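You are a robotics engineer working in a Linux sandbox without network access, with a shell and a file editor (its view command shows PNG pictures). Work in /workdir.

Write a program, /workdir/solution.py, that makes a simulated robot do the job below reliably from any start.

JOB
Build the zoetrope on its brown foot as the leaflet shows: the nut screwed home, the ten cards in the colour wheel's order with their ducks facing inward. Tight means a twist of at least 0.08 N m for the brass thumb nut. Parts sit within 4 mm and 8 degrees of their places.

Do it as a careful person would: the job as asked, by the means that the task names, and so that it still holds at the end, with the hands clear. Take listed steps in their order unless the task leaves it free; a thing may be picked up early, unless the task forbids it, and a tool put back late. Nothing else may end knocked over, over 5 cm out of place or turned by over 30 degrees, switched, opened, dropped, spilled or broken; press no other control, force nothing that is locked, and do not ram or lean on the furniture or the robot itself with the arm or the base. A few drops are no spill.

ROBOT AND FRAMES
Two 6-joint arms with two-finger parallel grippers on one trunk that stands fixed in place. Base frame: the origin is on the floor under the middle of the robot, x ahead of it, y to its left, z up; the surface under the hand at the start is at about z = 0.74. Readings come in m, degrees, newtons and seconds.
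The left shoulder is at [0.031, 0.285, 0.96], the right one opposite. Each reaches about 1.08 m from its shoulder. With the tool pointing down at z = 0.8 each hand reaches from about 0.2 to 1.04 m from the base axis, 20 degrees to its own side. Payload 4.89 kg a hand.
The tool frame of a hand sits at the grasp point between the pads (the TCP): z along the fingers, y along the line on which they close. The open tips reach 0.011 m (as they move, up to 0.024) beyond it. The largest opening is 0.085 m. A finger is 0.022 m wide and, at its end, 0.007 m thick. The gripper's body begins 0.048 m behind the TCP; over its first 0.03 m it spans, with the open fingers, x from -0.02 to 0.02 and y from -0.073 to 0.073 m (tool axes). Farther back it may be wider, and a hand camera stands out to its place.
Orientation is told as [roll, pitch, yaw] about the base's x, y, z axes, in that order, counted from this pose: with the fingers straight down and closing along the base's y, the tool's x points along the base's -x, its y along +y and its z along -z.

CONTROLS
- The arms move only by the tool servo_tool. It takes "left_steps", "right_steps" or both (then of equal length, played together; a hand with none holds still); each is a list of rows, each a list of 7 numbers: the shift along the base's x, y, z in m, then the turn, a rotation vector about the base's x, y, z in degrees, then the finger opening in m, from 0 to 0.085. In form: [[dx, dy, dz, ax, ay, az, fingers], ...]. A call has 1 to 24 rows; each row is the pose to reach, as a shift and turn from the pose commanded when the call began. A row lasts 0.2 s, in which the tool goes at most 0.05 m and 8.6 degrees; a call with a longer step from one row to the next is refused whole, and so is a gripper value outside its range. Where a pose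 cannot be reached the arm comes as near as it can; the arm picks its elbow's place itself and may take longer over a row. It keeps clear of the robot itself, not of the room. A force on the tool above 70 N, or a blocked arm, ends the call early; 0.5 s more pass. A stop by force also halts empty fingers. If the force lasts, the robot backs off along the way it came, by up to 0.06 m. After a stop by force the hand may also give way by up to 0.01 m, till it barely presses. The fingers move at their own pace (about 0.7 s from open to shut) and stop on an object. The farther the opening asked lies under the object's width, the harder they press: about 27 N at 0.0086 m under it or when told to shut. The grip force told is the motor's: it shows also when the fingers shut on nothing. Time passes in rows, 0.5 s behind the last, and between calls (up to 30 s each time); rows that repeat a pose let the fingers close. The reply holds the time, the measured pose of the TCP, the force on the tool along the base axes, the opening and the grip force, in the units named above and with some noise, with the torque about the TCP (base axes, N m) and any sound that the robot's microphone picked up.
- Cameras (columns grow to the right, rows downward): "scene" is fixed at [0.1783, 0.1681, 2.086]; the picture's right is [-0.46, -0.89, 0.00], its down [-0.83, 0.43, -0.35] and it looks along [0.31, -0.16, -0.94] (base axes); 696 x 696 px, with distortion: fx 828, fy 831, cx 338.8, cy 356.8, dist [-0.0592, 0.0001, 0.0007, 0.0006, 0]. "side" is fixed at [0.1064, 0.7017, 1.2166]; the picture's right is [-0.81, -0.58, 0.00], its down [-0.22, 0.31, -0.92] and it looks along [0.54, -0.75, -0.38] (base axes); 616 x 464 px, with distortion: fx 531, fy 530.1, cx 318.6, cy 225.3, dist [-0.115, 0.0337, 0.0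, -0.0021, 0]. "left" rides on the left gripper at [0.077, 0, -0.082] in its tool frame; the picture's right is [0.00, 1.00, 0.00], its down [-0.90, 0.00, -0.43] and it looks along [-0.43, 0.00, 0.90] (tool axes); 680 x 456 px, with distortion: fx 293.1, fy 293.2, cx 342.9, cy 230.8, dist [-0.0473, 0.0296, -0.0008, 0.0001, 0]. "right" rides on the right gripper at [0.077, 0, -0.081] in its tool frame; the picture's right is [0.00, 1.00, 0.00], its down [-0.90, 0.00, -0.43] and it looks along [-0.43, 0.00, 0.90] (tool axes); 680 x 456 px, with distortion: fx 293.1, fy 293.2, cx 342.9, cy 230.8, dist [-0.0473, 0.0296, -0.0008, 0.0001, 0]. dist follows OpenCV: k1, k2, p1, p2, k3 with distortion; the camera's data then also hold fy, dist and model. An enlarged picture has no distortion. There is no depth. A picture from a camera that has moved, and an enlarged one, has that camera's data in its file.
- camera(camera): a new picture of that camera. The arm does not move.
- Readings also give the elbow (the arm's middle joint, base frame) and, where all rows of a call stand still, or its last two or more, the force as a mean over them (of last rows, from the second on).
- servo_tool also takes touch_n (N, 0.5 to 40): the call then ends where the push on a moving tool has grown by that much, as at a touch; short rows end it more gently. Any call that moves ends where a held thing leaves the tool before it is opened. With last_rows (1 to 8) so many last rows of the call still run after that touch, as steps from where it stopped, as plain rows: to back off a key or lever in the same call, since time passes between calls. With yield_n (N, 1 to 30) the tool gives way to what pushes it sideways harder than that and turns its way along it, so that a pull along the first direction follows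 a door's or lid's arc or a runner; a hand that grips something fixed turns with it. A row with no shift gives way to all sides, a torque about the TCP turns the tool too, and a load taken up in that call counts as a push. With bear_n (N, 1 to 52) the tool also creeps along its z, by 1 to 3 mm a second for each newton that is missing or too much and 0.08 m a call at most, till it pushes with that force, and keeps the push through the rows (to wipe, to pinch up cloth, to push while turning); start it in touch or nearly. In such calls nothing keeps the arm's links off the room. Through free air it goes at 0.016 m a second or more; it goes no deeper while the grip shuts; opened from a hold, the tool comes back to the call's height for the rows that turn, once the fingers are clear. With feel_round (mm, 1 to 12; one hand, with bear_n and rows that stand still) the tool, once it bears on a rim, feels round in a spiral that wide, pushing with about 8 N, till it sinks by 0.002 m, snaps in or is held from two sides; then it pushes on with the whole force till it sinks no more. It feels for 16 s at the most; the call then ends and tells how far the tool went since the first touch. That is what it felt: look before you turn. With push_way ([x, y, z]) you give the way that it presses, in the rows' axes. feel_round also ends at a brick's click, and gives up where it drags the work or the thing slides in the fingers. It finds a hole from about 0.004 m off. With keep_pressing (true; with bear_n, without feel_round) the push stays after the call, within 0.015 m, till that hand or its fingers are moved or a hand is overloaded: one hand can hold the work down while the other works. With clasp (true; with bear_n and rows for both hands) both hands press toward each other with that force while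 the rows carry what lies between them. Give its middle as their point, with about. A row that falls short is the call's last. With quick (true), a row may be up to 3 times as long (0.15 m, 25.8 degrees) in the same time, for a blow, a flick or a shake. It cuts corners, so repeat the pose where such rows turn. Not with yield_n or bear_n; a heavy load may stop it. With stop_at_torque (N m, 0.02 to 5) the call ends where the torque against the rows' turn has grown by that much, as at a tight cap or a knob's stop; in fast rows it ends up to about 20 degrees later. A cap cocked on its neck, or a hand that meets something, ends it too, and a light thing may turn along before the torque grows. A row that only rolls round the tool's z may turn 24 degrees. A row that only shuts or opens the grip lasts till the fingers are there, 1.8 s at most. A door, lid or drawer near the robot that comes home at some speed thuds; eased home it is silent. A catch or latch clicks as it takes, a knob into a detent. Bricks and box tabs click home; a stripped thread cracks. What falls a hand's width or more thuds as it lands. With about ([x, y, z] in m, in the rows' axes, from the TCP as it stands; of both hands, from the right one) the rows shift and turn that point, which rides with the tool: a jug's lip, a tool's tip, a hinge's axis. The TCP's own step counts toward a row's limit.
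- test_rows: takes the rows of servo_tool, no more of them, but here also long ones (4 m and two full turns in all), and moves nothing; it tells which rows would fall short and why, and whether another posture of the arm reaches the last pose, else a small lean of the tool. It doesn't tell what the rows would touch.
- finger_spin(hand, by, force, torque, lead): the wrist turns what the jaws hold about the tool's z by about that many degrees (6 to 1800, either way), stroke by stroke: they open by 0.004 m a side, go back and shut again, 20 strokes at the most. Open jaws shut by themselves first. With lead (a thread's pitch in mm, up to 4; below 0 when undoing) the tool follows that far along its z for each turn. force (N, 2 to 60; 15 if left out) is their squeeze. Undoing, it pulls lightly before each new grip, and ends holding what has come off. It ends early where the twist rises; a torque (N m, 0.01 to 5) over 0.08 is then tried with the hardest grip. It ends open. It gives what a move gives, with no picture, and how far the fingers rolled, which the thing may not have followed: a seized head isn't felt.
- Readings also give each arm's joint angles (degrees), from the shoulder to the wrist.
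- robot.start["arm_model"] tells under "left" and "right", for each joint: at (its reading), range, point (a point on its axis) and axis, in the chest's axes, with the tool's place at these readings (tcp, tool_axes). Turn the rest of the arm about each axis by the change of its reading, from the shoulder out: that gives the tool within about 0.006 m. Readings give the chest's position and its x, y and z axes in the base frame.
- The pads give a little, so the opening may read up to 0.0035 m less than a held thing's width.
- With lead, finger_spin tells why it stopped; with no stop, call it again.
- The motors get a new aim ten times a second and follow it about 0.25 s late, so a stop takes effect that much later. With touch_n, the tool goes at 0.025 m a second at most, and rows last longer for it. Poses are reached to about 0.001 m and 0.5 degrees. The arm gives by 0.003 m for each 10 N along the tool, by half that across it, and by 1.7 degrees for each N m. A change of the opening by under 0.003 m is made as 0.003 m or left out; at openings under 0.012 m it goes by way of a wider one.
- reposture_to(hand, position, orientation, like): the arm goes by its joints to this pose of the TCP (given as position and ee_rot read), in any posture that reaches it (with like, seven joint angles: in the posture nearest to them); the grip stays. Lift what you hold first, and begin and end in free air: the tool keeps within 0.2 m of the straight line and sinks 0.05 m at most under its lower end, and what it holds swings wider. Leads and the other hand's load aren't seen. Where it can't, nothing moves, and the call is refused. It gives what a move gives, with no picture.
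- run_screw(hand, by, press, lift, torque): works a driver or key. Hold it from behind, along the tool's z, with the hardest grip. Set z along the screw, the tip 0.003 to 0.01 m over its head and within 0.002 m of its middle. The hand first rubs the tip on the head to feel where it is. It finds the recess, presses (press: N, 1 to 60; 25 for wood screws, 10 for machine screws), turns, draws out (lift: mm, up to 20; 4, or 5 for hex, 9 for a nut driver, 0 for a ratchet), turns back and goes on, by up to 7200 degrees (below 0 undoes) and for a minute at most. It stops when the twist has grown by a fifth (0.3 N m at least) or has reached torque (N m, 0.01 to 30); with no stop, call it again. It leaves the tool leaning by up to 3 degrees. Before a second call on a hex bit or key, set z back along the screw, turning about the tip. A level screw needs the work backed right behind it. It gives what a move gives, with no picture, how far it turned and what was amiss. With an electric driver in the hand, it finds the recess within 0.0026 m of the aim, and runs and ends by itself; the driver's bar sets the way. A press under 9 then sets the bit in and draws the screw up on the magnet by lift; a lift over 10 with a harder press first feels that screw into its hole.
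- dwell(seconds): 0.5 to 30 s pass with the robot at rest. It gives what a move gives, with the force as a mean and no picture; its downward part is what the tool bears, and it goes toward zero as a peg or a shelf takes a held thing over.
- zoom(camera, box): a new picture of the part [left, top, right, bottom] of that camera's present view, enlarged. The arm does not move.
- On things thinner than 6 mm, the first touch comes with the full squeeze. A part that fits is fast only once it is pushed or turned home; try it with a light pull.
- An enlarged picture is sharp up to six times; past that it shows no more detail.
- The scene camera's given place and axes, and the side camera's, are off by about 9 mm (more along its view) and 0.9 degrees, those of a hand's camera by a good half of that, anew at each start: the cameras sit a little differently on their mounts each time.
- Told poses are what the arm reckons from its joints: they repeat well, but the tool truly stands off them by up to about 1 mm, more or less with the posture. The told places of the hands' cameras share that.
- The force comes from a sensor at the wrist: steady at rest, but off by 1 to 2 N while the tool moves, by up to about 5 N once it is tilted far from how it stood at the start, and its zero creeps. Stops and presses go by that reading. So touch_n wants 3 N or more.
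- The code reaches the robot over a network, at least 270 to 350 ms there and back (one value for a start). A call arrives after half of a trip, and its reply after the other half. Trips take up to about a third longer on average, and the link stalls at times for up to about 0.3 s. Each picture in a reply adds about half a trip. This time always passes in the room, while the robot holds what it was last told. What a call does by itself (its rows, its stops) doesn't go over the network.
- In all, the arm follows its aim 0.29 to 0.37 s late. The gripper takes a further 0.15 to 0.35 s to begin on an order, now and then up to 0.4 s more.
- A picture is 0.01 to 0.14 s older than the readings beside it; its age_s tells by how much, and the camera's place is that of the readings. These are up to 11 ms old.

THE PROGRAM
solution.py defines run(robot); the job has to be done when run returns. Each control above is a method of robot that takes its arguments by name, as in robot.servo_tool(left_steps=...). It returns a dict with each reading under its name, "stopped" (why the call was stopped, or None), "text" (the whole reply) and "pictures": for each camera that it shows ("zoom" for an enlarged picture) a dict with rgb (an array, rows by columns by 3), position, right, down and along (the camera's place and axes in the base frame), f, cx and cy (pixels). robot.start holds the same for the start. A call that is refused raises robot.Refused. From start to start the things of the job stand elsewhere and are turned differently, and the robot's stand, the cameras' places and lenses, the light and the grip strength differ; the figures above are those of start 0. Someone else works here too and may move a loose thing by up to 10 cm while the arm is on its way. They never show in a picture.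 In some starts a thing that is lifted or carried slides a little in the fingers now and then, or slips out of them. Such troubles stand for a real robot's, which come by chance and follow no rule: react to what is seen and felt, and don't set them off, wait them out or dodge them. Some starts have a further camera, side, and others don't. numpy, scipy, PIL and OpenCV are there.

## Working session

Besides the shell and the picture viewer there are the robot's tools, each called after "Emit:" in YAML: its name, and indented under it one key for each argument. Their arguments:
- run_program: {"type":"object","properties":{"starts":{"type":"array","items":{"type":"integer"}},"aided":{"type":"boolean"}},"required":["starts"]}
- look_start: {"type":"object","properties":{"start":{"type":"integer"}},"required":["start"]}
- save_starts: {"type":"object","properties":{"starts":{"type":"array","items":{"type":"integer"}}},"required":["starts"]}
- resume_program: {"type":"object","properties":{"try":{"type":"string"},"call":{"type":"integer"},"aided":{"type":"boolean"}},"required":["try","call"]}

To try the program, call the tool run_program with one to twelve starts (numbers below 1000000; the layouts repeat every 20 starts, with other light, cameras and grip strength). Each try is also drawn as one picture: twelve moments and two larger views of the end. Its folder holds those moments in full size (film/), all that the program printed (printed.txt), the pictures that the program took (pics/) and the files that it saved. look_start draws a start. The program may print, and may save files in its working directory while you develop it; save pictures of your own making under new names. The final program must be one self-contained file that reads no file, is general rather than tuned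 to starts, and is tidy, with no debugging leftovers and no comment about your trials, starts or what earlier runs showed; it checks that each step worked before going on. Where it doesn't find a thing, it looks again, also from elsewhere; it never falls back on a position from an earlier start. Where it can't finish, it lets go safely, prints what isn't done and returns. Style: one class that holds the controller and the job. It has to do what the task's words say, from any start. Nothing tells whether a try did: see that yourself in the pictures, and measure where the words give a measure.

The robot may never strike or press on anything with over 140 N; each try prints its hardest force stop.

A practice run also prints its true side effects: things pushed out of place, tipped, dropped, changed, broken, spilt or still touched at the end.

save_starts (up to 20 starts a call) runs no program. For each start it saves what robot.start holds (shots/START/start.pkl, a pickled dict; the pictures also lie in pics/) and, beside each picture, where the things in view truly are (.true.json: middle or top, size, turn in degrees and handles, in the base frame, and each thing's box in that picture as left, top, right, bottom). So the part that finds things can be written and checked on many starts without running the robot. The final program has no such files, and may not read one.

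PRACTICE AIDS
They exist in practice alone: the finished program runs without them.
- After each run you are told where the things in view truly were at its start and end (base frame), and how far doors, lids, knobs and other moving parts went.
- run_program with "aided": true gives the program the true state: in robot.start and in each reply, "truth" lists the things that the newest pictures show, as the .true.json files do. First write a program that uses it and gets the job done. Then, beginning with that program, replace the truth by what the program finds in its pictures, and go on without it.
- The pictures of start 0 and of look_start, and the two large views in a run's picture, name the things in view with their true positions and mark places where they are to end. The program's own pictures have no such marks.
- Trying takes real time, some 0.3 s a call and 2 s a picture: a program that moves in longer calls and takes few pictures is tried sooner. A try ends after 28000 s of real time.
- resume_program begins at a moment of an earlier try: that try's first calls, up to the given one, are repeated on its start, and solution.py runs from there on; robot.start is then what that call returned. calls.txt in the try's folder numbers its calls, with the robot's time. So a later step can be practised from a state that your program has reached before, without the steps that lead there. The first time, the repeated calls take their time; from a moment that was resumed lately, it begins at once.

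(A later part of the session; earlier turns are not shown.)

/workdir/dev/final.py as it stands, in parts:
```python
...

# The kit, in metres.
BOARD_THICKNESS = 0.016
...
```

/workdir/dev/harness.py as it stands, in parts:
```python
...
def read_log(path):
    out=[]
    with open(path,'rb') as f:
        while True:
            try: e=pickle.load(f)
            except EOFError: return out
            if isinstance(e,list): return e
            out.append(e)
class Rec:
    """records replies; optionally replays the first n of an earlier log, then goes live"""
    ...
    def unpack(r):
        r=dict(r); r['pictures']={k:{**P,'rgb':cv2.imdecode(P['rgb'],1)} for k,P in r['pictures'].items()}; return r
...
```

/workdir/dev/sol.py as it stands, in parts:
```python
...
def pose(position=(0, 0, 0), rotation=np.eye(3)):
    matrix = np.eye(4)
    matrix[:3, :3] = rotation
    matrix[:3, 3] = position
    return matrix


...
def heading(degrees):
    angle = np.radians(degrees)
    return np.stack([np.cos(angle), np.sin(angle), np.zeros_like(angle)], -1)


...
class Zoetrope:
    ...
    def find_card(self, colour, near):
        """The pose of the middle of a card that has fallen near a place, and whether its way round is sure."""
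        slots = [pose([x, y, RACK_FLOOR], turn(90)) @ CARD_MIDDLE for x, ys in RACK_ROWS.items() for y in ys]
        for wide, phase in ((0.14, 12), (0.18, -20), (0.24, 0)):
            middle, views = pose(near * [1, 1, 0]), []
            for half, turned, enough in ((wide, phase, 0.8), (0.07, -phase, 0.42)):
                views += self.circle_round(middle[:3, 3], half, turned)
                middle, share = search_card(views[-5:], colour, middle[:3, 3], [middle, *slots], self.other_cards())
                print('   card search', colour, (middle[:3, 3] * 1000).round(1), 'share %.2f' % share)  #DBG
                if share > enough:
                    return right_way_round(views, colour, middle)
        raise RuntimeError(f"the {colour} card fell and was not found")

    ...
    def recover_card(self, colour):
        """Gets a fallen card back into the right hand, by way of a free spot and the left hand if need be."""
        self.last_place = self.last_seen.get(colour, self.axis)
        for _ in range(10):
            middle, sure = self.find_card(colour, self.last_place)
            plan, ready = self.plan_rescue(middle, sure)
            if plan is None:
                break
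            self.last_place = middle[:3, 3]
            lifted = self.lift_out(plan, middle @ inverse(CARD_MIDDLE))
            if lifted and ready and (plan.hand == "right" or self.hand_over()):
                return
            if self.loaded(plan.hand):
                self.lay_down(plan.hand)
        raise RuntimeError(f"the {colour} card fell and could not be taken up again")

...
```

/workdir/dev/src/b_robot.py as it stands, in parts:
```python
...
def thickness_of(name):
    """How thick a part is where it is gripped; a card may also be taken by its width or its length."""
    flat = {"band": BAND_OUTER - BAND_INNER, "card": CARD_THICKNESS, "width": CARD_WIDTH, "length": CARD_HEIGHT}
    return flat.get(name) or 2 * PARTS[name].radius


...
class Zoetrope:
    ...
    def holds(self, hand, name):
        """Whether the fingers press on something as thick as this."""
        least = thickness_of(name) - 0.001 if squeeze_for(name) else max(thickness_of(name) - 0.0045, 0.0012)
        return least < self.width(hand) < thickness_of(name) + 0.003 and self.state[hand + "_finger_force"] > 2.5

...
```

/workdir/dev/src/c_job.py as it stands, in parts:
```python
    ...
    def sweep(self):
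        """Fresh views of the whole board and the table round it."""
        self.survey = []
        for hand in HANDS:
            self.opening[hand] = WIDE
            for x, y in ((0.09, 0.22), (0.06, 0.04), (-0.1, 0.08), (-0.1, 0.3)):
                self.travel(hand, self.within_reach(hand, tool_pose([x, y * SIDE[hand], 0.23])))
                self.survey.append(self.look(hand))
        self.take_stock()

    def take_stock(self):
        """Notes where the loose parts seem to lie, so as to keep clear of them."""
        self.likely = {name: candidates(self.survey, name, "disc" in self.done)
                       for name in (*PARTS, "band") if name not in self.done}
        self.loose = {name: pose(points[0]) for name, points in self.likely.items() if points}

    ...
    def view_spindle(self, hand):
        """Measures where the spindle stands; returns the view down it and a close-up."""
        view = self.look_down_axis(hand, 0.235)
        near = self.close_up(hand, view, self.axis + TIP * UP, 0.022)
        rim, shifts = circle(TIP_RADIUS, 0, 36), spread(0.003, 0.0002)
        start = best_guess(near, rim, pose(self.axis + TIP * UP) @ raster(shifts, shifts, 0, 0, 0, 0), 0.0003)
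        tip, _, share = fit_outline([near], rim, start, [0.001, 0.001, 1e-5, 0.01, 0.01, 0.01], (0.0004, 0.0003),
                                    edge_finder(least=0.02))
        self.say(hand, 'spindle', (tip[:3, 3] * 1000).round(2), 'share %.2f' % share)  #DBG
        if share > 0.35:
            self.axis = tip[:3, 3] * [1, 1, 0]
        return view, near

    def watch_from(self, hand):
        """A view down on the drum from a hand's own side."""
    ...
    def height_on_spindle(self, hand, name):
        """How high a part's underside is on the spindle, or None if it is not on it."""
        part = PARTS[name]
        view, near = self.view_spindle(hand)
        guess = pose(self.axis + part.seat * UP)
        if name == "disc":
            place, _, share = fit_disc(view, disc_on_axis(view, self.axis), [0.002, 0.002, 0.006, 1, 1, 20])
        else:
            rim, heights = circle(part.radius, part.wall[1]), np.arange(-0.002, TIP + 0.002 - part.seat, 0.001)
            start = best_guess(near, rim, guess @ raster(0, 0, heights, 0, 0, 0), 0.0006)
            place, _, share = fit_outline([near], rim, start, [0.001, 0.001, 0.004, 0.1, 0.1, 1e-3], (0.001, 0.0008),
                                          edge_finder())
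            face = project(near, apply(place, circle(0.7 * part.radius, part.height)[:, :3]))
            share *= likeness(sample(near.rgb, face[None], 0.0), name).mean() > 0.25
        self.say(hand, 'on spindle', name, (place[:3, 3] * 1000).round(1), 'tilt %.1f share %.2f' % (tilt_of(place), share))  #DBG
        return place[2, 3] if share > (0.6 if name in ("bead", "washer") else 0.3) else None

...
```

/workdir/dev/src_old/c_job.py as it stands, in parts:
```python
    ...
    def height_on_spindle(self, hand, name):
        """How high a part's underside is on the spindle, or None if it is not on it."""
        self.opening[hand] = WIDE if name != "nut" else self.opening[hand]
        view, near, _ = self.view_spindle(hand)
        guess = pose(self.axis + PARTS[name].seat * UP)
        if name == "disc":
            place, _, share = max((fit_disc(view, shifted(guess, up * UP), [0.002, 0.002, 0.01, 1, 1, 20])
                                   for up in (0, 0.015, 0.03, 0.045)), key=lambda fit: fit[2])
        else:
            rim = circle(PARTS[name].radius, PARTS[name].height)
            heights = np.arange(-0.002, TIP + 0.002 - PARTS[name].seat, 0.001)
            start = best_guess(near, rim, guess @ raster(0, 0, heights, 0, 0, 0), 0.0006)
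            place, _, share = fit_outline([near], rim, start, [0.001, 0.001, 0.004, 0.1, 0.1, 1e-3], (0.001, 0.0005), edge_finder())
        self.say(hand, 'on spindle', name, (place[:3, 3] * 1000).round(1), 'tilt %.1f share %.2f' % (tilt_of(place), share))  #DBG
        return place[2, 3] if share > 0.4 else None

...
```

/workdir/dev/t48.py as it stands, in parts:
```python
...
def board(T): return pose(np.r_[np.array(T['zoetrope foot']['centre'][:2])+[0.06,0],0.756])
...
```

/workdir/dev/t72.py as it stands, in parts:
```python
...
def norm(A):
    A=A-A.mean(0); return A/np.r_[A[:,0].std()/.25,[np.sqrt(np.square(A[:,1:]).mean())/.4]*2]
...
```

```bash
cd /workdir/dev && python3 - <<'PY'
p='src/c_job.py'
s=open(p).read()
old="""        for wide, phase in ((0.14, 12), (0.18, -20), (0.24, 0)):
            middle, views = pose(near * [1, 1, 0]), []
"""
new="""        beside = [(0.1 * heading(way), 0.16, 12) for way in range(0, 360, 90)]
        for shift, wide, phase in ((0, 0.14, 12), (0, 0.18, -20), *beside):
            middle, views = pose(near * [1, 1, 0] + shift), []
"""
assert old in s; s=s.replace(old,new)
old="""        for _ in range(10):
            middle, sure = self.find_card"""
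assert old in s; s=s.replace(old,old.replace('10','14'))
open(p,'w').write(s)
p='src/b_robot.py'
s=open(p).read()
old="thickness_of(name) - 0.001 if squeeze_for"
assert old in s; s=s.replace(old,"thickness_of(name) - 0.0015 if squeeze_for")
open(p,'w').write(s)
PY
./final.sh; awk 'length>120' final.py; cp sol.py sol037.py
python3 - <<'PY'
import sys; sys.path.insert(0,'/workdir/dev')
from harness import read_log
L=read_log('/workdir/runs/036_start4203/log.pkl')
print([(k,L[k][0][0]) for k in range(660,670)],[(k,L[k][2].get('time_s')) for k in range(660,670)])
PY
sed -n 660,675p ../runs/036_start4203/calls.txt; grep -l "resume\|replay" wrap0*.py; grep -n "Rec(" wrap028.py wrap029.py wrap030.py
```

```text
2063 lines
[(660, 'z'), (661, 's'), (662, 'z'), (663, 'z'), (664, 's'), (665, 'z'), (666, 'z'), (667, 's'), (668, 'z'), (669, 'z')] [(660, None), (661, 1419.8), (662, None), (663, None), (664, 1424.5), (665, None), (666, None), (667, 1434.0), (668, None), (669, None)]
660 1415.2 s servo_tool
661 1415.5 s zoom
662 1416.0 s zoom
663 1419.8 s servo_tool
664 1420.2 s zoom
665 1420.7 s zoom
666 1424.5 s servo_tool
667 1424.9 s zoom
668 1425.5 s zoom
669 1434.0 s servo_tool
670 1434.4 s zoom
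671 1434.9 s zoom
672 1438.7 s servo_tool
673 1439.0 s zoom
674 1439.5 s zoom
675 1443.4 s servo_tool
wrap028.py:42:    d=Dropper(robot); r=Rec(d); z=Z(r); z.dropper=d; z.rng=np.random.default_rng(int(abs(r.start['left_position'][0])*1e6+abs(r.start['right_position'][1])*1e4))
wrap029.py:39:    d=Dropper(robot); r=Rec(d); z=Z(r); z.dropper=d; z.rng=np.random.default_rng(int(abs(r.start['left_position'][0])*1e6+abs(r.start['right_position'][1])*1e4))
wrap030.py:31:    d=Dropper(robot); r=Rec(d); z=Z(r); z.dropper=d; z.rng=np.random.default_rng(int(abs(r.start['left_position'][0])*1e6+abs(r.start['right_position'][1])*1e4))
```

```bash
cd /workdir/dev && sed "s/sol036/sol037/; s#r=Rec(d);#r=Rec(d,'/workdir/runs/036_start4203/log.pkl',666);#" wrap036.py > wrap037r.py && cp wrap037r.py /workdir/solution.py
```

```text
(no output)
```

Emit:
resume_program:
  try: "036_start4203"
  call: 668
  aided: true

```text
start 4203: the program ran to its end; ended at 1914 s after 225 calls; force stops 0; side effects: none; picture: runs/037_start4203/film.png
truly, at the start (base frame, m): bearing bead middle [0.911, 0.109, 0.763], turned -45.0 degrees; drum disc middle [0.71, 0.18, 0.776], turned -90.0 degrees; picture card middle [0.83, -0.19, 0.796], turned -90.0 degrees; picture card middle [0.68, -0.31, 0.796], turned -90.0 degrees; picture card middle [0.83, -0.31, 0.796], turned -90.0 degrees; picture card middle [0.68, -0.19, 0.796], turned -90.0 degrees; picture card middle [0.755, -0.28, 0.796], turned -90.0 degrees; picture card middle [0.755, -0.16, 0.796], turned -90.0 degrees; picture card middle [0.83, -0.25, 0.796], turned -90.0 degrees; picture card middle [0.68, -0.25, 0.796], turned -90.0 degrees; picture card middle [0.755, -0.22, 0.796], turned -90.0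 degrees; picture card middle [0.755, -0.34, 0.796], turned -90.0 degrees; drum band middle [0.958, 0.313, 0.766], turned -32.0 degrees; thick washer middle [0.881, -0.217, 0.76], turned 27.0 degrees; brass thumb nut middle [0.841, 0.06, 0.763], turned 72.0 degrees; zoetrope foot middle [0.72, -0.015, 0.807], turned -90.0 degrees
truly, at the end (base frame, m): bearing bead middle [0.721, -0.015, 0.789], turned 80.0 degrees; drum disc middle [0.721, -0.015, 0.816], turned -35.0 degrees; picture card middle [0.784, -0.035, 0.836], turned -107.0 degrees; picture card middle [0.76, -0.067, 0.836], turned -143.0 degrees; picture card middle [0.722, -0.081, 0.836], turned -179.0 degrees; picture card middle [0.683, -0.069, 0.836], turned 145.0 degrees; picture card middle [0.659, -0.036, 0.836], turned 109.0 degrees; picture card middle [0.658, 0.004, 0.836], turned 73.0 degrees; picture card middle [0.682, 0.038, 0.836], turned 37.0 degrees; picture card middle [0.72, 0.051, 0.836], turned 1.0 degrees; picture card middle [0.759, 0.039, 0.836], turned -35.0 degrees; picture card middle [0.784, 0.006, 0.836], turned -71.0 degrees; drum band middle [0.721, -0.014, 0.823], turned -105.0 degrees; thick washer middle [0.721, -0.015, 0.84], turned 102.0 degrees; brass thumb nut middle [0.721, -0.015, 0.852], turned -5.0 degrees; orange t-shirt middle [0.794, 0.557, 0.778], its own corners (two of the hem, then the upper outer ends) [[0.75, 0.572, 0.745], [0.805, 0.575, 0.745], [0.893, 0.576, 0.745], [0.749, 0.505, 0.745]], the middle of its top edge [0.824, 0.555, 0.801], 19% lying open
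ok ['white']
```

```bash
cd /workdir/dev && cat > t76.py <<'PY'
"""things that moved with no hand near"""
import sys,glob,numpy as np
from multiprocessing import Pool
from harness import read_log
def one(f):
    try: L=read_log(f)
    except Exception as e: return f,None
    last={}; out=[]; near={}; hands=[]; names=set()
    for k,(name,args,r) in enumerate(L):
        if 'left_position' in r: hands=[np.array(r[h+'_position']) for h in('left','right')]
        for n in last:
            if min(np.linalg.norm(h-last[n]) for h in hands)<(0.12 if 'band' in n else 0.06): near[n]=True
        for t in r.get('truth') or []:
            n=t['name']; names.add(n)
            if n=='picture card' or 'centre' not in t: continue
            c=np.array(t['centre'])
            if n in last and np.linalg.norm(c-last[n])>0.006 and (not near.get(n) or 'foot' in n): out.append((k,n,((c-last[n])*1000).round().tolist()))
            last[n]=c
    return f,out if last else None
if __name__=='__main__':
    fs=sorted(glob.glob('../runs/*/log.pkl'))
    with Pool(2) as P: res=P.map(one,fs,1)
    print(len(fs),sum(o is not None for _,o in res))
    for f,o in res:
        if o: print(f[8:-8],o[:4])
PY
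time python3 t76.py; cat ../shots/0/pics/*scene*.true.json 2>/dev/null | head -c 1500
```

```text
{"time_s": 0.0, "things": [{"name": "bearing bead", "centre": [0.73, -0.04, 0.763], "size": [0.022, 0.022, 0.014], "yaw": -109.0, "tilt": 0, "foot_top_z": [0.756, 0.77], "box": [296, 299, 309, 313]}, {"name": "drum disc", "centre": [0.524, 0.173, 0.776], "size": [0.158, 0.158, 0.04], "yaw": 31.0, "tilt": 0, "foot_top_z": [0.756, 0.796], "box": [214, 418, 291, 514]}, {"name": "picture card", "centre": [0.73, -0.19, 0.796], "size": [0.036, 0.002, 0.072], "yaw": -90.0, "tilt": 0, "foot_top_z": [0.76, 0.832], "box": [369, 247, 389, 273]}, {"name": "picture card", "centre": [0.58, -0.31, 0.796], "size": [0.036, 0.002, 0.072], "yaw": -90.0, "tilt": 0, "foot_top_z": [0.76, 0.832], "box": [471, 289, 496, 314]}, {"name": "picture card", "centre": [0.73, -0.31, 0.796], "size": [0.036, 0.002, 0.072], "yaw": -90.0, "tilt": 0, "foot_top_z": [0.76, 0.832], "box": [428, 218, 450, 245]}, {"name": "picture card", "centre": [0.58, -0.19, 0.796], "size": [0.036, 0.002, 0.072], "yaw": -90.0, "tilt": 0, "foot_top_z": [0.76, 0.832], "box": [410, 319, 433, 343]}, {"name": "picture card", "centre": [0.655, -0.28, 0.796], "size": [0.036, 0.002, 0.072], "yaw": -90.0, "tilt": 0, "foot_top_z": [0.76, 0.832], "box": [434, 260, 457, 286]}, {"name": "picture card", "centre": [0.655, -0.16, 0.796], "size": [0.036, 0.002, 0.072], "yaw": -90.0, "tilt": 0, "foot_top_z": [0.76, 0.832], "box": [374, 290, 395, 316]}, {"name": "picture card", "centre": [0.73, -0.25, 0.796], "size": [0.036, 0.002, 0.072], "yaw": -9multiprocessing.pool.RemoteTraceback: 
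"""
Traceback (most recent call last):
  File "/workdir/dev/t76.py", line 9, in one
    for k,(name,args,r) in enumerate(L):
          ^^^^^^^^^^^^^
ValueError: too many values to unpack (expected 3)
"""

The above exception was the direct cause of the following exception:

Traceback (most recent call last):
  File "/workdir/dev/t76.py", line 22, in <module>
    with Pool(2) as P: res=P.map(one,fs,1)
                           ~~~~~^^^^^^^^^^
ValueError: too many values to unpack (expected 3)

real	0m16.386s
user	0m8.240s
sys	0m5.571s
```

```bash
cd /workdir/dev && cat src/a_parts.py
```

```text
# ---------------------------------------------------------------- the parts in pictures

PIVOT = pose([0, 0, 0.004])  # a card leans about this point of it
SLOT = pose([SLOT_RADIUS, 0, SLOT_FLOOR], turn(90)) @ PIVOT


def balance(view):
    """The gains that give the mat its usual colour in this view; None if little of it is in sight."""
    pixels = project(view, plane_points(np.zeros(3), MAT, 0.005))
    colours = sample(view.rgb, pixels, 0.0)[in_sight(view, pixels)]
    if len(colours) < 300:
        return None
    blue = blueness(colours)
    return MAT_COLOUR / np.median(colours[blue > np.percentile(blue, 90) - 0.12], 0)


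def tones(rgb):
    """Brightness against the mat's, redness and blueness, on a log scale."""
    level = np.log((rgb + 8) / (MAT_COLOUR[1] + 8))
    return level[..., 1], *(np.clip(level[..., k] - level[..., 1], -1.1, 1.1) for k in (0, 2))


def ramp(value, zero, one):
    return np.clip((value - zero) / (one - zero), 0, 1)


def likeness(rgb, name):
    """How well colours suit a part, from 0 to 1."""
    light, red, blue = tones(rgb)
    if name == "bead":
        return ramp(light, 0.1, 0.3) * ramp(np.hypot(red, blue), 0.22, 0.12)
    if name == "washer":
        return (0.6 + 0.4 * ramp(light, -0.1, -0.3)) * ramp(np.hypot(red, blue), 0.22, 0.12)
    if name == "nut":
        return ramp(blue, -0.65, -0.85) * ramp(red, 0.55, 0.45)
    if name == "band":
        return ramp(red, 0.45, 0.75) * ramp(blue, -0.4, -0.25)
    return ramp(light, -0.05, 0.2) * ramp(red - blue, -0.15, -0.02)


def ring_mean(image, inner, outer, step):
    reach = int(outer / step) + 1
    distance = np.hypot(*np.mgrid[-reach:reach + 1, -reach:reach + 1]) * step
    kernel = ((distance >= inner) & (distance <= outer)).astype(np.float32)
    return cv2.filter2D(image.astype(np.float32), -1, kernel / kernel.sum())


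def darkness(rgb, size):
    """How much darker than its surroundings each pixel of a thin feature is."""
    green = np.log(rgb[..., 1] + 8)
    return cv2.morphologyEx(green, cv2.MORPH_BLACKHAT, np.ones((size, size), np.uint8))


def score_map(view, name, points, step):
    """How much each point of a level raster looks like the middle of the part's top."""
    pixels = project(view, points)
    seen = in_sight(view, pixels)
    rgb = sample(view.rgb, pixels, 0.0)
    like = likeness(rgb, name) * seen
    if name == "band":
        score = 1.5 * (ring_mean(like, 0.070, 0.078, step) - ring_mean(like, 0, 0.05, step))
        return score, ring_mean(seen, 0.07, 0.078, step) > 0.6
    if name == "disc":
        slots = ramp(darkness(rgb, 5), 0.05, 0.3) * seen
        score = 2 * (ring_mean(slots, 0.062, 0.071, step) - ring_mean(slots, 0.02, 0.048, step))
        return score * ring_mean(like, 0, 0.052, step), ring_mean(seen, 0.06, 0.07, step) > 0.7
    part = PARTS[name]
    score = ring_mean(like, part.hole + 0.001, part.radius - 0.001, step)
    score -= ring_mean(like, part.radius + 0.004, part.radius + 0.008, step)
    score -= (0.2 if name == "washer" else 0.6) * ring_mean(like, 0, part.hole - 0.001, step)
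    if name == "washer":
        score *= 1 - 0.6 * (np.linalg.norm((points - WHEEL)[..., :2], axis=-1) < 0.02)
    return score, ring_mean(seen, 0, part.radius, step) > 0.95


def terrain(points, with_disc):
    """The height of what a loose thing would lie on at each of these places."""
    flat = points[..., :2]
    floor = np.where((np.abs(flat) < MAT + 0.002).all(-1), 0.0, -BOARD_THICKNESS)
    floor[((flat > RACK_CORNERS[0]) & (flat < RACK_CORNERS[1])).all(-1)] = RACK_TOP
    floor[np.linalg.norm(flat - FOOT_PLACE[:2], axis=-1) < FOOT_RADIUS] = DRUM + SLOT_FLOOR if with_disc else FOOT_TOP
    return floor


def candidates(views, name, with_disc, middle=(0, 0), half=(0.3, 0.5)):
    """The likeliest places for a part, best first."""
    step = 0.002 if name in ("band", "disc") else 0.001
    top = {"band": BAND_HEIGHT / 2, "disc": RIM}.get(name) or PARTS[name].height
    points = plane_points(np.array([*middle[:2], top]), half, step)
    floors = terrain(points, with_disc)
    score = np.zeros(floors.shape, np.float32)
    for floor in np.unique(floors):
        maps = [score_map(view, name, points + floor * UP, step) for view in views]
        total = sum(np.clip(score, 0, None) ** 2 * seen for score, seen in maps)
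        score[floors == floor] = np.sqrt(total / np.maximum(sum(seen for _, seen in maps), 1))[floors == floor]
    peaks = np.argwhere((score == cv2.dilate(score, np.ones((25, 25), np.uint8))) & (score > 0.15))
    peaks = sorted(peaks.tolist(), key=lambda peak: -score[peak[0], peak[1]])
    print('   cand', name, [((points[i, j][:2] * 1000).round().tolist(), floors[i, j], round(float(score[i, j]), 2)) for i, j in peaks[:3]])  #DBG
    return [points[i, j] + (floors[i, j] - top) * UP for i, j in peaks]


def edge_finder(measure=None, least=0.06):
    """Finds the step in each profile: any change of colour, or a fall of the measure from inside to outside."""
    def finder(profile, offsets, _scale):
        inside, outside = profile(offsets - 1), profile(offsets + 1)
        if measure is None:
            step = np.linalg.norm(np.log((inside + 30) / (outside + 30)), axis=-1)
        else:
            step = measure(inside) - measure(outside)
        step = np.nan_to_num(step)
        rows = np.arange(len(step))
        best = (step * np.exp(-0.5 * np.linspace(-1, 1, step.shape[1]) ** 2)).argmax(1)
        weight = np.clip(step - 0.6 * step[rows, best, None], 0, None) + 1e-9
        weight *= np.abs(offsets - offsets[rows, best, None]) < 2.5
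        good = (step[rows, best] > least) & (best > 0) & (best < step.shape[1] - 1)
        return (weight * offsets).sum(1) / weight.sum(1), good
    return finder


def brightness(rgb):
    return np.log(rgb.mean(-1) + 30)


def redness(rgb):
    return np.log((rgb[..., 0] + 20) / (rgb[..., 1] + 20))


def reversed_outline(outline):
    return outline * [1, 1, 1, -1, -1, -1]


def wall_faces_camera(view, placement, outline):
    camera = apply(inverse(placement), view.pose[:3, 3])
    return ((camera - outline[:, :3])[:, :2] * outline[:, :2]).sum(1) > 0


def ring_outline(name):
    part = PARTS[name]

    def outline(view, placement):
        above = apply(inverse(placement), view.pose[:3, 3])[2] > part.height / 2
        far, near = (circle(part.radius, height) for height in (part.wall if above else part.wall[::-1]))
        hole = circle(part.hole, part.height * above, 36)
        return np.vstack([near, hole, far[wall_faces_camera(view, placement, far)]])
    return outline


def band_outline(view, placement):
    """The edges between the band's red and what lies behind it."""
    outer, inner = circle(BAND_OUTER, 0, 180), reversed_outline(circle(BAND_INNER, 0, 180))
    outer[:, 2] = np.where(wall_faces_camera(view, placement, outer), 0, BAND_HEIGHT)
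    inner[:, 2] = np.where(wall_faces_camera(view, placement, inner), BAND_HEIGHT, 0)
    return np.vstack([outer, inner])


def decagon(apothem, height, half=0.015, step=0.004):
    """The middle stretch of each of ten sides, the first of which faces along x."""
    side = segment((apothem, -half, height), (apothem, half, height), step)
    return np.vstack([np.hstack([side[:, :3] @ turn(36 * k).T, side[:, 3:] @ turn(36 * k).T]) for k in range(10)])


def disc_outline():
    """The edges of the rim's bright top, of the slots below it and of the hub's hole."""
    falling = [decagon(0.075, RIM), decagon(0.0633, RIM), decagon(0.0646, RIM - 0.002)]
    rising = [decagon(0.056, RIM), decagon(0.0687, RIM), decagon(0.0674, RIM - 0.002),
              circle(PARTS["disc"].hole, PARTS["disc"].height, 36)]
    return np.vstack(falling + [reversed_outline(edge) for edge in rising])


def leanings(degrees, step=45):
    """No lean, and a lean by each of these angles toward all sides."""
    return [np.eye(3)] + [Rotation.from_rotvec(angle * heading(way), degrees=True).as_matrix()
                          for angle in degrees for way in range(0, 360, step)]


def raster(*ranges):
    """The motions for every combination of shifts along x, y, z (m) and turns about them (degrees)."""
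    six = np.stack(np.meshgrid(*ranges, indexing="ij"), -1).reshape(-1, 6).astype(float)
    motions = np.tile(np.eye(4), (len(six), 1, 1))
    motions[:, :3, 3], motions[:, :3, :3] = six[:, :3], Rotation.from_rotvec(six[:, 3:], degrees=True).as_matrix()
    return motions


def spread(half, step):
    return np.arange(-round(half / step), round(half / step) + 1) * step


def placed(places, points):
    """The points as they lie for each of many poses."""
    return points @ places[:, :3, :3].transpose(0, 2, 1) + places[:, None, :3, 3]


def climb(score, place, steps, sizes):
    """Improves a pose by trying shifts and turns, of these steps times each size in turn."""
    for size in sizes:
        trials = place @ raster(*([0, -size * step, size * step] if step else 0 for step in steps))
        place = trials[score(trials).argmax()]
    return place


def edge_scores(view, outline, guesses, width, normal=UP, plain=False):
    """For each guess, how much of its outline, which lies across this normal, runs along a change of colour.

    With plain, only those points count that have one and the same colour on their inner side.
    """
    scale = view.f / ((guesses[len(guesses) // 2, :3, 3] - view.pose[:3, 3]) @ view.pose[:3, 2])
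    level = cv2.GaussianBlur(np.log(view.rgb + 30), (0, 0), max(0.7, 0.4 * width * scale))
    outward = width * np.cross(outline[:, 3:], normal)
    scores = []
    for batch in np.array_split(guesses, len(guesses) // 2000 + 1):
        pixels = [project(view, placed(batch, outline[:, :3] + side)) for side in (-outward, outward)]
        inside, outside = (sample(level, side) for side in pixels)
        score = np.tanh(np.linalg.norm(inside - outside, axis=-1) / 0.25) * in_sight(view, pixels[0])
        if plain:
            score *= np.exp(-np.square((inside - np.median(inside, 1, keepdims=True)) / 0.25).sum(-1))
        scores.append(np.nan_to_num(score).mean(1))
    return np.concatenate(scores)


def best_guess(view, outline, guesses, *how):
    return guesses[edge_scores(view, outline, guesses, *how).argmax()]


def fit_ring(view, name, guess, slack, motions):
    outline = ring_outline(name)
    start = best_guess(view, outline(view, guess)[::2], guess @ motions, 0.0007)
    return fit_outline([view], outline, guess, slack, (0.002, 0.001, 0.0007), edge_finder(), start)


def card_outline():
    """The edges round the coloured part of a card's face: its foot, its sides and the white oval's rim."""
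    x, y, angles = CARD_WIDTH / 2, CARD_THICKNESS / 2, np.radians(np.arange(190, 351, 8))
    oval = np.c_[0.0165 * np.cos(angles), np.full(len(angles), y), 0.0418 + 0.0225 * np.sin(angles)]
    along = np.gradient(oval, axis=0)
    return np.vstack([segment((-x, y, 0.003), (-x, y, CARD_HEIGHT), 0.002),
                      segment((x, y, CARD_HEIGHT), (x, y, 0.003), 0.002),
                      segment((x - 0.003, y, 0), (0.003 - x, y, 0), 0.001),
                      np.hstack([oval, along / np.linalg.norm(along, axis=1, keepdims=True)])])


def fit_card(view, guess, motions, slack):
    outline = card_outline()
    start = best_guess(view, outline, guess @ motions, 0.0008, FACING, True)
    return fit_outline([view], outline[outline[:, 2] < 0.04], guess, slack, (0.0015, 0.001, 0.0006),
                       edge_finder(least=0.03), start)


def fit_card_edge(view, guess):
    """Corrects the plane of a card that the camera sees edge on against the mat."""
    x, y = -CARD_WIDTH / 2, CARD_THICKNESS / 2 + 0.0002
    outline = np.vstack([segment((x, y, 0.03), (x, y, 0.004), 0.001), segment((x, -y, 0.004), (x, -y, 0.03), 0.001)])
    return fit_outline([view], outline, guess, [1e-5, 0.001, 1e-5, 0.01, 0.01, 0.01], (0.002, 0.001, 0.0008),
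                       edge_finder(lambda rgb: -blueness(rgb), 0.03))


def card_colour(view, place, heights):
    """Redness and blueness of a card's face at these heights on it, or None if they are not in sight."""
    points = [[x, CARD_THICKNESS / 2, z] for x in np.linspace(-0.014, 0.014, 9) for z in heights]
    pixels = project(view, apply(place, points))[None]
    colours = sample(view.rgb, pixels)[in_sight(view, pixels)]
    return np.array(tones(np.median(colours, 0))[1:]) if len(colours) > 5 else None


def colour_miss(tone, colour, palest):
    """How far redness and blueness lie from a card's colour, which the light may have paled or deepened."""
    known = np.array(COLOURS[colour][0])
    share = np.clip(tone @ known / (known @ known + 1e-6), palest, 2.5)
    return np.linalg.norm(tone - share[..., None] * known, axis=-1)


def cards_in_drum(view, axis):
    """For each slot's bearing, how surely a view down the axis shows a card in it (above 0), and its outward lean.

    A card tells by its edges, and by hiding the outer half of the rim.
    """
    x, y, leans = CARD_WIDTH / 2, CARD_THICKNESS / 2, spread(7, 0.5)
    top = np.vstack([segment((-x, side, CARD_HEIGHT), (x, side, CARD_HEIGHT), 0.003) for side in (-y, y)])
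    sides = np.vstack([segment((side, y, 0.02), (side, y, CARD_HEIGHT), 0.004) for side in (-x, x)])
    drums = pose(axis + DRUM * UP) @ raster(0, 0, 0, 0, 0, range(360))
    cards = raster(spread(0.001, 0.001), 0, 0, leans, 0, 0)
    places = (drums[:, None] @ SLOT @ cards @ inverse(PIVOT)).reshape(-1, 4, 4)
    scores = (edge_scores(view, top, places, 0.0007) * edge_scores(view, sides, places, 0.001, FACING)).reshape(360, -1)
    first = np.square(scores.max(1)).reshape(10, 36).sum(0).argmax()
    rims = (placed(drums, segment((x, -0.015, RIM), (x, 0.015, RIM), 0.001)[:, :3]) for x in (0.0595, 0.072))
    inner, outer = (np.log(sample(view.rgb, project(view, rim), 0.0) + 30) for rim in rims)
    signs = scores.max(1) + 2 * np.minimum(np.linalg.norm(inner - outer, axis=-1).mean(1), 0.2)
    print('   drum scores', signs[first::36].round(2))  #DBG
    return {way: (signs[way] - 0.78, leans[scores[way].argmax() % len(leans)]) for way in range(first, 360, 36)}


def standing_card(axis, way, lean=0.0):
    """The pose of a card in the drum's slot at this bearing, leaning outward by so many degrees."""
    return pose(axis + DRUM * UP, turn(way)) @ SLOT @ pose(rotation=turn(roll=lean)) @ inverse(PIVOT)


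def wheel_tones(view):
    """The tones of the wheel's sectors, clockwise, at a standard contrast whatever the glare."""
    radii = np.array([0.026, 0.033, 0.04])[:, None, None]
    sectors = (WHEEL + radii * heading(np.array([-8.0, 0.0, 8.0]) - 36 * k) for k in range(10))
    seen = np.array([tones(np.median(sample(view.rgb, project(view, sector), 0.0), (0, 1))) for sector in sectors])
    seen -= seen.mean(0)
    return np.c_[0.25 * seen[:, 0] / (seen[:, 0].std() + 1e-6), 0.4 * seen[:, 1:] / (seen[:, 1:].std() + 1e-6)]


def name_colours(samples, kind):
    """Gives each of ten samples its own colour's name; also returns the worst mismatch."""
    known = np.array([values[kind] for values in COLOURS.values()])
    cost = np.linalg.norm(np.array(samples)[:, None] - known, axis=-1)
    rows, columns = linear_sum_assignment(cost ** 2)
    return [list(COLOURS)[k] for k in columns], cost[rows, columns].max()


def fit_band(views, guess, slack):
    return fit_outline(views, band_outline, guess, slack, (0.016, 0.008, 0.004, 0.002, 0.001),
                       edge_finder(redness, 0.12))


def disc_on_axis(view, axis):
    """The level pose on the axis at which the disc's outline fits into the mat's blue."""
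    places = pose(axis + DRUM * UP) @ raster(0, 0, np.arange(0, 0.05, 0.002), 0, 0, 0)
    rings = (project(view, placed(places, circle(radius, RIM)[:, :3])) for radius in (0.074, 0.080))
    inner, outer = (blueness(sample(view.rgb, ring, 0.0)).mean(1) for ring in rings)
    return places[(outer - inner).argmax()]


def fit_disc(view, guess, slack):
    """The disc's pose: first roughly by the dark slots, then exactly by the edges."""
    scale = view.f / ((guess[:3, 3] - view.pose[:3, 3]) @ view.pose[:3, 2])
    dark = cv2.GaussianBlur(ramp(darkness(view.rgb, int(0.008 * scale) | 1), 0.05, 0.5), (0, 0), 0.0008 * scale)
    slots = decagon(SLOT_RADIUS, RIM - 0.002, 0.018, 0.006)[:, :3]
    dividers = SLOT_RADIUS / np.cos(np.radians(18)) * heading(np.arange(18, 360, 36)) + RIM * UP

    def ranked(places):
        slot, divider = (sample(dark, project(view, placed(places, marks)), 0.0).mean(1) for marks in (slots, dividers))
        return places[np.argsort(0.3 * divider - slot)]

    shifts = spread(slack[0], 0.002)
    level = raster(shifts, shifts, 0, 0, 0, range(-18, 18, 4))
    starts = [ranked(guess @ pose(rotation=lean) @ level)[:3] for lean in leanings([10] if slack[3] > 4 else [])]
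    fits = []
    for place in ranked(np.concatenate(starts))[:8]:
        for size in (1.0, 1.0, 1.0, 0.5, 0.5):
            steps = np.minimum(slack, size * np.array([0.001, 0.001, 0.002, 1.5, 1.5, 1.5]))
            place = ranked(place @ raster(*np.outer(steps, [0, -1, 1])))[0]
        turned = guess @ pose(rotation=turn(bearing((inverse(guess) @ place)[:3, 0])))
        fits.append(fit_outline([view], disc_outline(), turned, slack, (0.0015, 0.001, 0.0006, 0.0006),
                                edge_finder(brightness, 0.02), place))
        if fits[-1][2] > 0.6:
            break
    return best_of(fits)
```

```bash
cd /workdir/dev && sed -i 's/for k,(name,args,r) in enumerate(L):/for k,e in enumerate(L):\n        r=e[2] if len(e)==3 else next((x for x in e if isinstance(x,dict) and "text" in x),{})/' t76.py && time python3 t76.py
```

```text
127 121
012_start231 [(401, 'zoetrope foot', [-1.0, -12.0, 10.0]), (402, 'zoetrope foot', [-1.0, 12.0, -10.0])]
013_start309 [(192, 'zoetrope foot', [0.0, 0.0, 24.0]), (196, 'zoetrope foot', [0.0, 0.0, -9.0]), (199, 'zoetrope foot', [-1.0, 1.0, -6.0]), (220, 'zoetrope foot', [0.0, 0.0, 24.0])]
019_start541 [(183, 'bearing bead', [-38.0, -2.0, 0.0]), (183, 'drum disc', [-37.0, 11.0, 0.0]), (183, 'drum band', [-31.0, -1.0, 0.0]), (183, 'thick washer', [-45.0, 0.0, 0.0])]
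019_start547 [(184, 'bearing bead', [-80.0, 21.0, 0.0]), (184, 'drum disc', [-71.0, 32.0, 0.0]), (184, 'drum band', [-60.0, 19.0, -1.0]), (184, 'brass thumb nut', [-76.0, 22.0, 0.0])]
029_start2053 [(80, 'drum band', [42.0, 9.0, -4.0])]
034_start4101 [(68, 'drum disc', [63.0, -21.0, 0.0]), (69, 'drum disc', [25.0, -9.0, 0.0])]
real	0m6.314s
user	0m7.567s
sys	0m3.787s
```

```bash
cd /workdir/dev && cat > t77.py <<'PY'
"""first displacement of each loose thing, with the hands' distances then"""
import sys,glob,numpy as np
from multiprocessing import Pool
from harness import read_log
def one(f):
    L=read_log(f); first={}; out=[]; gone=set(); least={}
    for k,e in enumerate(L):
        r=e[2] if len(e)==3 else next((x for x in e if isinstance(x,dict) and "text" in x),{})
        if 'left_position' in r: hands=[np.array(r[h+'_position']) for h in('left','right')]; shut=[r[h+'_finger_force']>2 for h in('left','right')]
        for n in first:
            least[n]=min(least.get(n,9),*(np.linalg.norm(h-first[n]) for h in hands))
            if any(s and np.linalg.norm(h-first[n])<(.12 if 'band' in n else .07) for h,s in zip(hands,shut)): gone.add(n)
        for t in r.get('truth') or []:
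            n=t['name']
            if n=='picture card' or 'centre' not in t or n in gone: continue
            c=np.array(t['centre']); first.setdefault(n,c)
            if np.linalg.norm((c-first[n])[:2])>0.008: out.append((k,n,((c-first[n])*1000).round().tolist(),round(least.get(n,9),3))); gone.add(n)
    return f,out
if __name__=='__main__':
    fs=sorted(glob.glob('../runs/*/log.pkl'))
    with Pool(2) as P: res=P.map(one,fs,1)
    for f,o in res:
        if o: print(f[8:-8],o[:4])
PY
python3 t77.py; ls ../runs | sed 's/.*start//' | sort -un | wc -l
```

```text
012_start224 [(48, 'bearing bead', [23.0, 22.0, 1.0], np.float64(0.059))]
012_start230 [(73, 'drum disc', [15.0, 1.0, 0.0], np.float64(0.058))]
015_start416 [(527, 'drum band', [-15.0, -18.0, 1.0], np.float64(0.097))]
017_start526 [(47, 'bearing bead', [87.0, 0.0, 0.0], np.float64(0.022))]
019_start541 [(183, 'bearing bead', [-38.0, -2.0, 0.0], np.float64(0.205)), (183, 'drum disc', [-37.0, 11.0, 0.0], np.float64(0.219)), (183, 'drum band', [-31.0, -1.0, 0.0], np.float64(0.323)), (183, 'thick washer', [-45.0, 0.0, 0.0], np.float64(0.072))]
019_start547 [(184, 'bearing bead', [-81.0, 21.0, 0.0], np.float64(0.067)), (184, 'drum disc', [-71.0, 32.0, 0.0], np.float64(0.229)), (184, 'drum band', [-60.0, 19.0, -1.0], np.float64(0.328)), (184, 'brass thumb nut', [-76.0, 22.0, 0.0], np.float64(0.149))]
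028_start2063 [(48, 'bearing bead', [-4.0, 65.0, 0.0], np.float64(0.023))]
029_start2040 [(113, 'brass thumb nut', [-8.0, -57.0, 0.0], np.float64(0.021))]
029_start2053 [(80, 'drum band', [42.0, 9.0, -4.0], np.float64(0.181))]
029_start2092 [(94, 'drum disc', [52.0, -30.0, 0.0], np.float64(0.022))]
030_start2016 [(133, 'brass thumb nut', [-8.0, 66.0, 0.0], np.float64(0.022))]
030_start2052 [(157, 'drum disc', [81.0, -3.0, 0.0], np.float64(0.022))]
034_start4101 [(68, 'drum disc', [63.0, -21.0, 0.0], np.float64(0.082))]
034_start4126 [(119, 'brass thumb nut', [-71.0, 70.0, 0.0], np.float64(0.023))]
034_start4155 [(47, 'bearing bead', [-36.0, 48.0, 0.0], np.float64(0.023))]
035_start4188 [(120, 'brass thumb nut', [-17.0, -75.0, 0.0], np.float64(0.022))]
036_start4231 [(784, 'drum band', [-75.0, -36.0, 0.0], np.float64(0.082))]
036_start4256 [(49, 'bearing bead', [-16.0, 83.0, 0.0], np.float64(0.024))]
102
```

```bash
cd /workdir/runs && grep -H "] . spindle " 0[23]*_start*/dbg.txt | sed 's/|.*//' | awk '{print $NF, $0}' | sort -n | head -24 | cut -c1-120; grep -h "] . spindle " 0[23]*_start*/dbg.txt | wc -l; for f in 0[123]*_start*/dbg.txt; do grep -m1 "] . spindle " $f | sed 's/|.*//' | awk -v f=$f '{print $NF, f, $0}'; done | sort -n | head -8
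```

```text
0.17 030_start2041/dbg.txt:[144 285s] l spindle [-63.39   2.46 101.  ] share 0.17 
0.22 028_start2028/dbg.txt:[102 206s] l spindle [-61.28   2.59 101.  ] share 0.22 
0.22 030_start2041/dbg.txt:[94 189s] l spindle [-60.36  -1.62 101.  ] share 0.22 
0.33 028_start2082/dbg.txt:[110 237s] l spindle [-60.78  -1.45 101.  ] share 0.33 
0.39 021_start573/dbg.txt:[213 474s] l spindle [-60.08   0.25 101.  ] share 0.39 
0.42 031_start2044/dbg.txt:[137 286s] r spindle [-60.07   0.02 101.  ] share 0.42 
0.44 021_start560/dbg.txt:[87 190s] l spindle [-60.75   0.08 101.  ] share 0.44 
0.44 021_start573/dbg.txt:[506 1120s] l spindle [-60.16   0.16 101.  ] share 0.44 
0.44 028_start2052/dbg.txt:[188 362s] l spindle [-60.18   0.11 101.  ] share 0.44 
0.44 029_start2016/dbg.txt:[86 189s] l spindle [-60.21   0.   101.  ] share 0.44 
0.44 029_start2047/dbg.txt:[86 180s] l spindle [-60.33   0.03 101.  ] share 0.44 
0.44 030_start2016/dbg.txt:[109 229s] l spindle [-60.36  -0.06 101.  ] share 0.44 
0.44 030_start2016/dbg.txt:[57 129s] r spindle [-60.2   -0.14 101.  ] share 0.44 
0.44 031_start2016/dbg.txt:[273 571s] l spindle [-60.26  -0.09 101.  ] share 0.44 
0.44 031_start2016/dbg.txt:[424 886s] l spindle [-60.42  -0.04 101.  ] share 0.44 
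0.44 031_start2016/dbg.txt:[574 1192s] l spindle [-60.43  -0.26 101.  ] share 0.44 
0.44 031_start2044/dbg.txt:[155 323s] r spindle [-60.06   0.01 101.  ] share 0.44 
0.44 031_start2044/dbg.txt:[89 190s] r spindle [-60.26   0.03 101.  ] share 0.44 
0.44 031_start2050/dbg.txt:[169 336s] r spindle [-60.17  -0.03 101.  ] share 0.44 
0.44 034_start4101/dbg.txt:[139 281s] l spindle [-61.09   0.38 101.  ] share 0.44 
0.44 034_start4101/dbg.txt:[64 144s] l spindle [-61.11   0.43 101.  ] share 0.44 
0.44 034_start4139/dbg.txt:[194 439s] r spindle [-59.14  -0.1  101.  ] share 0.44 
0.44 035_start4155/dbg.txt:[151 341s] l spindle [-59.53   0.2  101.  ] share 0.44 
0.44 035_start4190/dbg.txt:[110 217s] r spindle [-60.13  -0.18 101.  ] share 0.44 
404
0.47 012_start228/dbg.txt [40 77s] r spindle [-60.11   0.   101.  ] share 0.47 
0.47 012_start238/dbg.txt [40 78s] r spindle [-60.22   0.02 101.  ] share 0.47 
0.47 013_start307/dbg.txt [46 105s] r spindle [-60.17   0.01 101.  ] share 0.47 
0.47 013_start316/dbg.txt [46 105s] r spindle [-60.23   0.02 101.  ] share 0.47 
0.47 014_start320/dbg.txt [40 98s] r spindle [-60.21   0.02 101.  ] share 0.47 
0.47 014_start334/dbg.txt [40 94s] r spindle [-60.18   0.   101.  ] share 0.47 
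0.47 016_start511/dbg.txt [40 92s] r spindle [-60.18   0.03 101.  ] share 0.47 
0.47 018_start531/dbg.txt [40 96s] r spindle [-60.23   0.02 101.  ] share 0.47 
```

```bash
cd /workdir/dev && python3 - <<'PY'
from harness import *
L=read_log('../runs/036_start4256/log.pkl')
ims=[Rec.unpack(L[k][2])['pictures']['zoom']['rgb'] for k in (39,47) if L[k][0]=='zoom']
print([(k,L[k][0]) for k in range(36,50)],[i.shape for i in ims])
cv2.imwrite('/tmp/m.jpg',ims[0][...,::-1])
PY
```

```text
[(36, 'servo_tool'), (37, 'zoom'), (38, 'servo_tool'), (39, 'zoom'), (40, 'zoom'), (41, 'servo_tool'), (42, 'servo_tool'), (43, 'zoom'), (44, 'zoom'), (45, 'servo_tool'), (46, 'servo_tool'), (47, 'zoom'), (48, 'zoom'), (49, 'servo_tool')] [(455, 680, 3), (455, 680, 3)]
```

View /tmp/m.jpg

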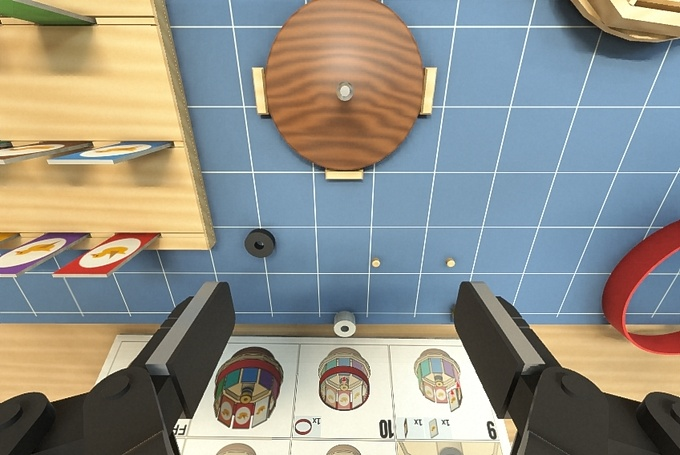

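```bash
cd /workdir/dev && python3 - <<'PY'
p='src/c_job.py'
s=open(p).read()
def rep(old,new):
    global s
    assert s.count(old)==1,(old,s.count(old)); s=s.replace(old,new)
rep('''"""Measures where the spindle stands; returns the view down it and a close-up."""''',
    '''"""Measures where the spindle stands; returns the view down it, a close-up, and whether its tip shows."""''')
rep('''        return view, near

''','''        return view, near, share > 0.35

    def find_spindle(self):
        """Makes sure that the foot stands between its cleats, by the other hand's camera if need be."""
        if not any(self.view_spindle(hand)[2] for hand in ("right", "left", "right")):
            raise RuntimeError("the foot's spindle was not found")

''')
rep("view, near = self.view_spindle(hand)","view, near, _ = self.view_spindle(hand)")
rep('''        self.take_stock()
        self.view_spindle("right")''','''        self.take_stock()
        self.find_spindle()''')
open(p,'w').write(s)
p='src/a_head.py'
s=open(p).read()
rep("# The kit, in metres.","# The kit, in metres. The foot's cleats, the card rack, the pegs and the colour wheel are parts of the board.")
open(p,'w').write(s)
PY
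./final.sh; python3 /tmp/unused.py; awk 'length>120' final.py; grep -n "print(\|open(\|import \|say(" final.py; grep -n "#" final.py | grep -v "^.*# ----" ; cp -r src src_038; cp final.py final_038.py; cp final.py /workdir/solution.py
```

```text
2068 lines
unused top {'run'}
unused methods {'__init__'}
undefined self attrs set()
unused locals finder {'_scale'}
7:from functools import partial
8:from itertools import product, takewhile
9:from types import SimpleNamespace
11:import cv2
12:import numpy as np
13:from scipy.ndimage import uniform_filter
14:from scipy.optimize import least_squares, linear_sum_assignment
15:from scipy.spatial import cKDTree
16:from scipy.spatial.transform import Rotation
2060:                print("Stopped:", trouble)
2063:        print("Not done: " + ", ".join(missing) if missing else "The zoetrope is built.")
22:FACING = np.array([0.0, 1.0, 0.0])  # where a card's duck looks, in the card's own frame
24:STEEPEST = 133.0  # the tool's axis is never nearer to upward than this
26:# The kit, in metres. The foot's cleats, the card rack, the pegs and the colour wheel are parts of the board.
30:MAT_COLOUR = np.array([121.0, 156.0, 196.0])  # every picture is balanced so that the mat has this colour
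34:PARTS = {  # heights: of its wall's edges, of the fingertips on it, and of its underside when mounted
41:CARD_HOLDS = ("card", "width", "length")  # by its faces, or edge to edge
47:STATION = -90.0  # the bearing from the spindle at which the cards are put in
53:COLOURS = {  # redness and blueness on a card; brightness, redness and blueness on the wheel, against its mean
262:PIVOT = pose([0, 0, 0.004])  # a card leans about this point of it
```

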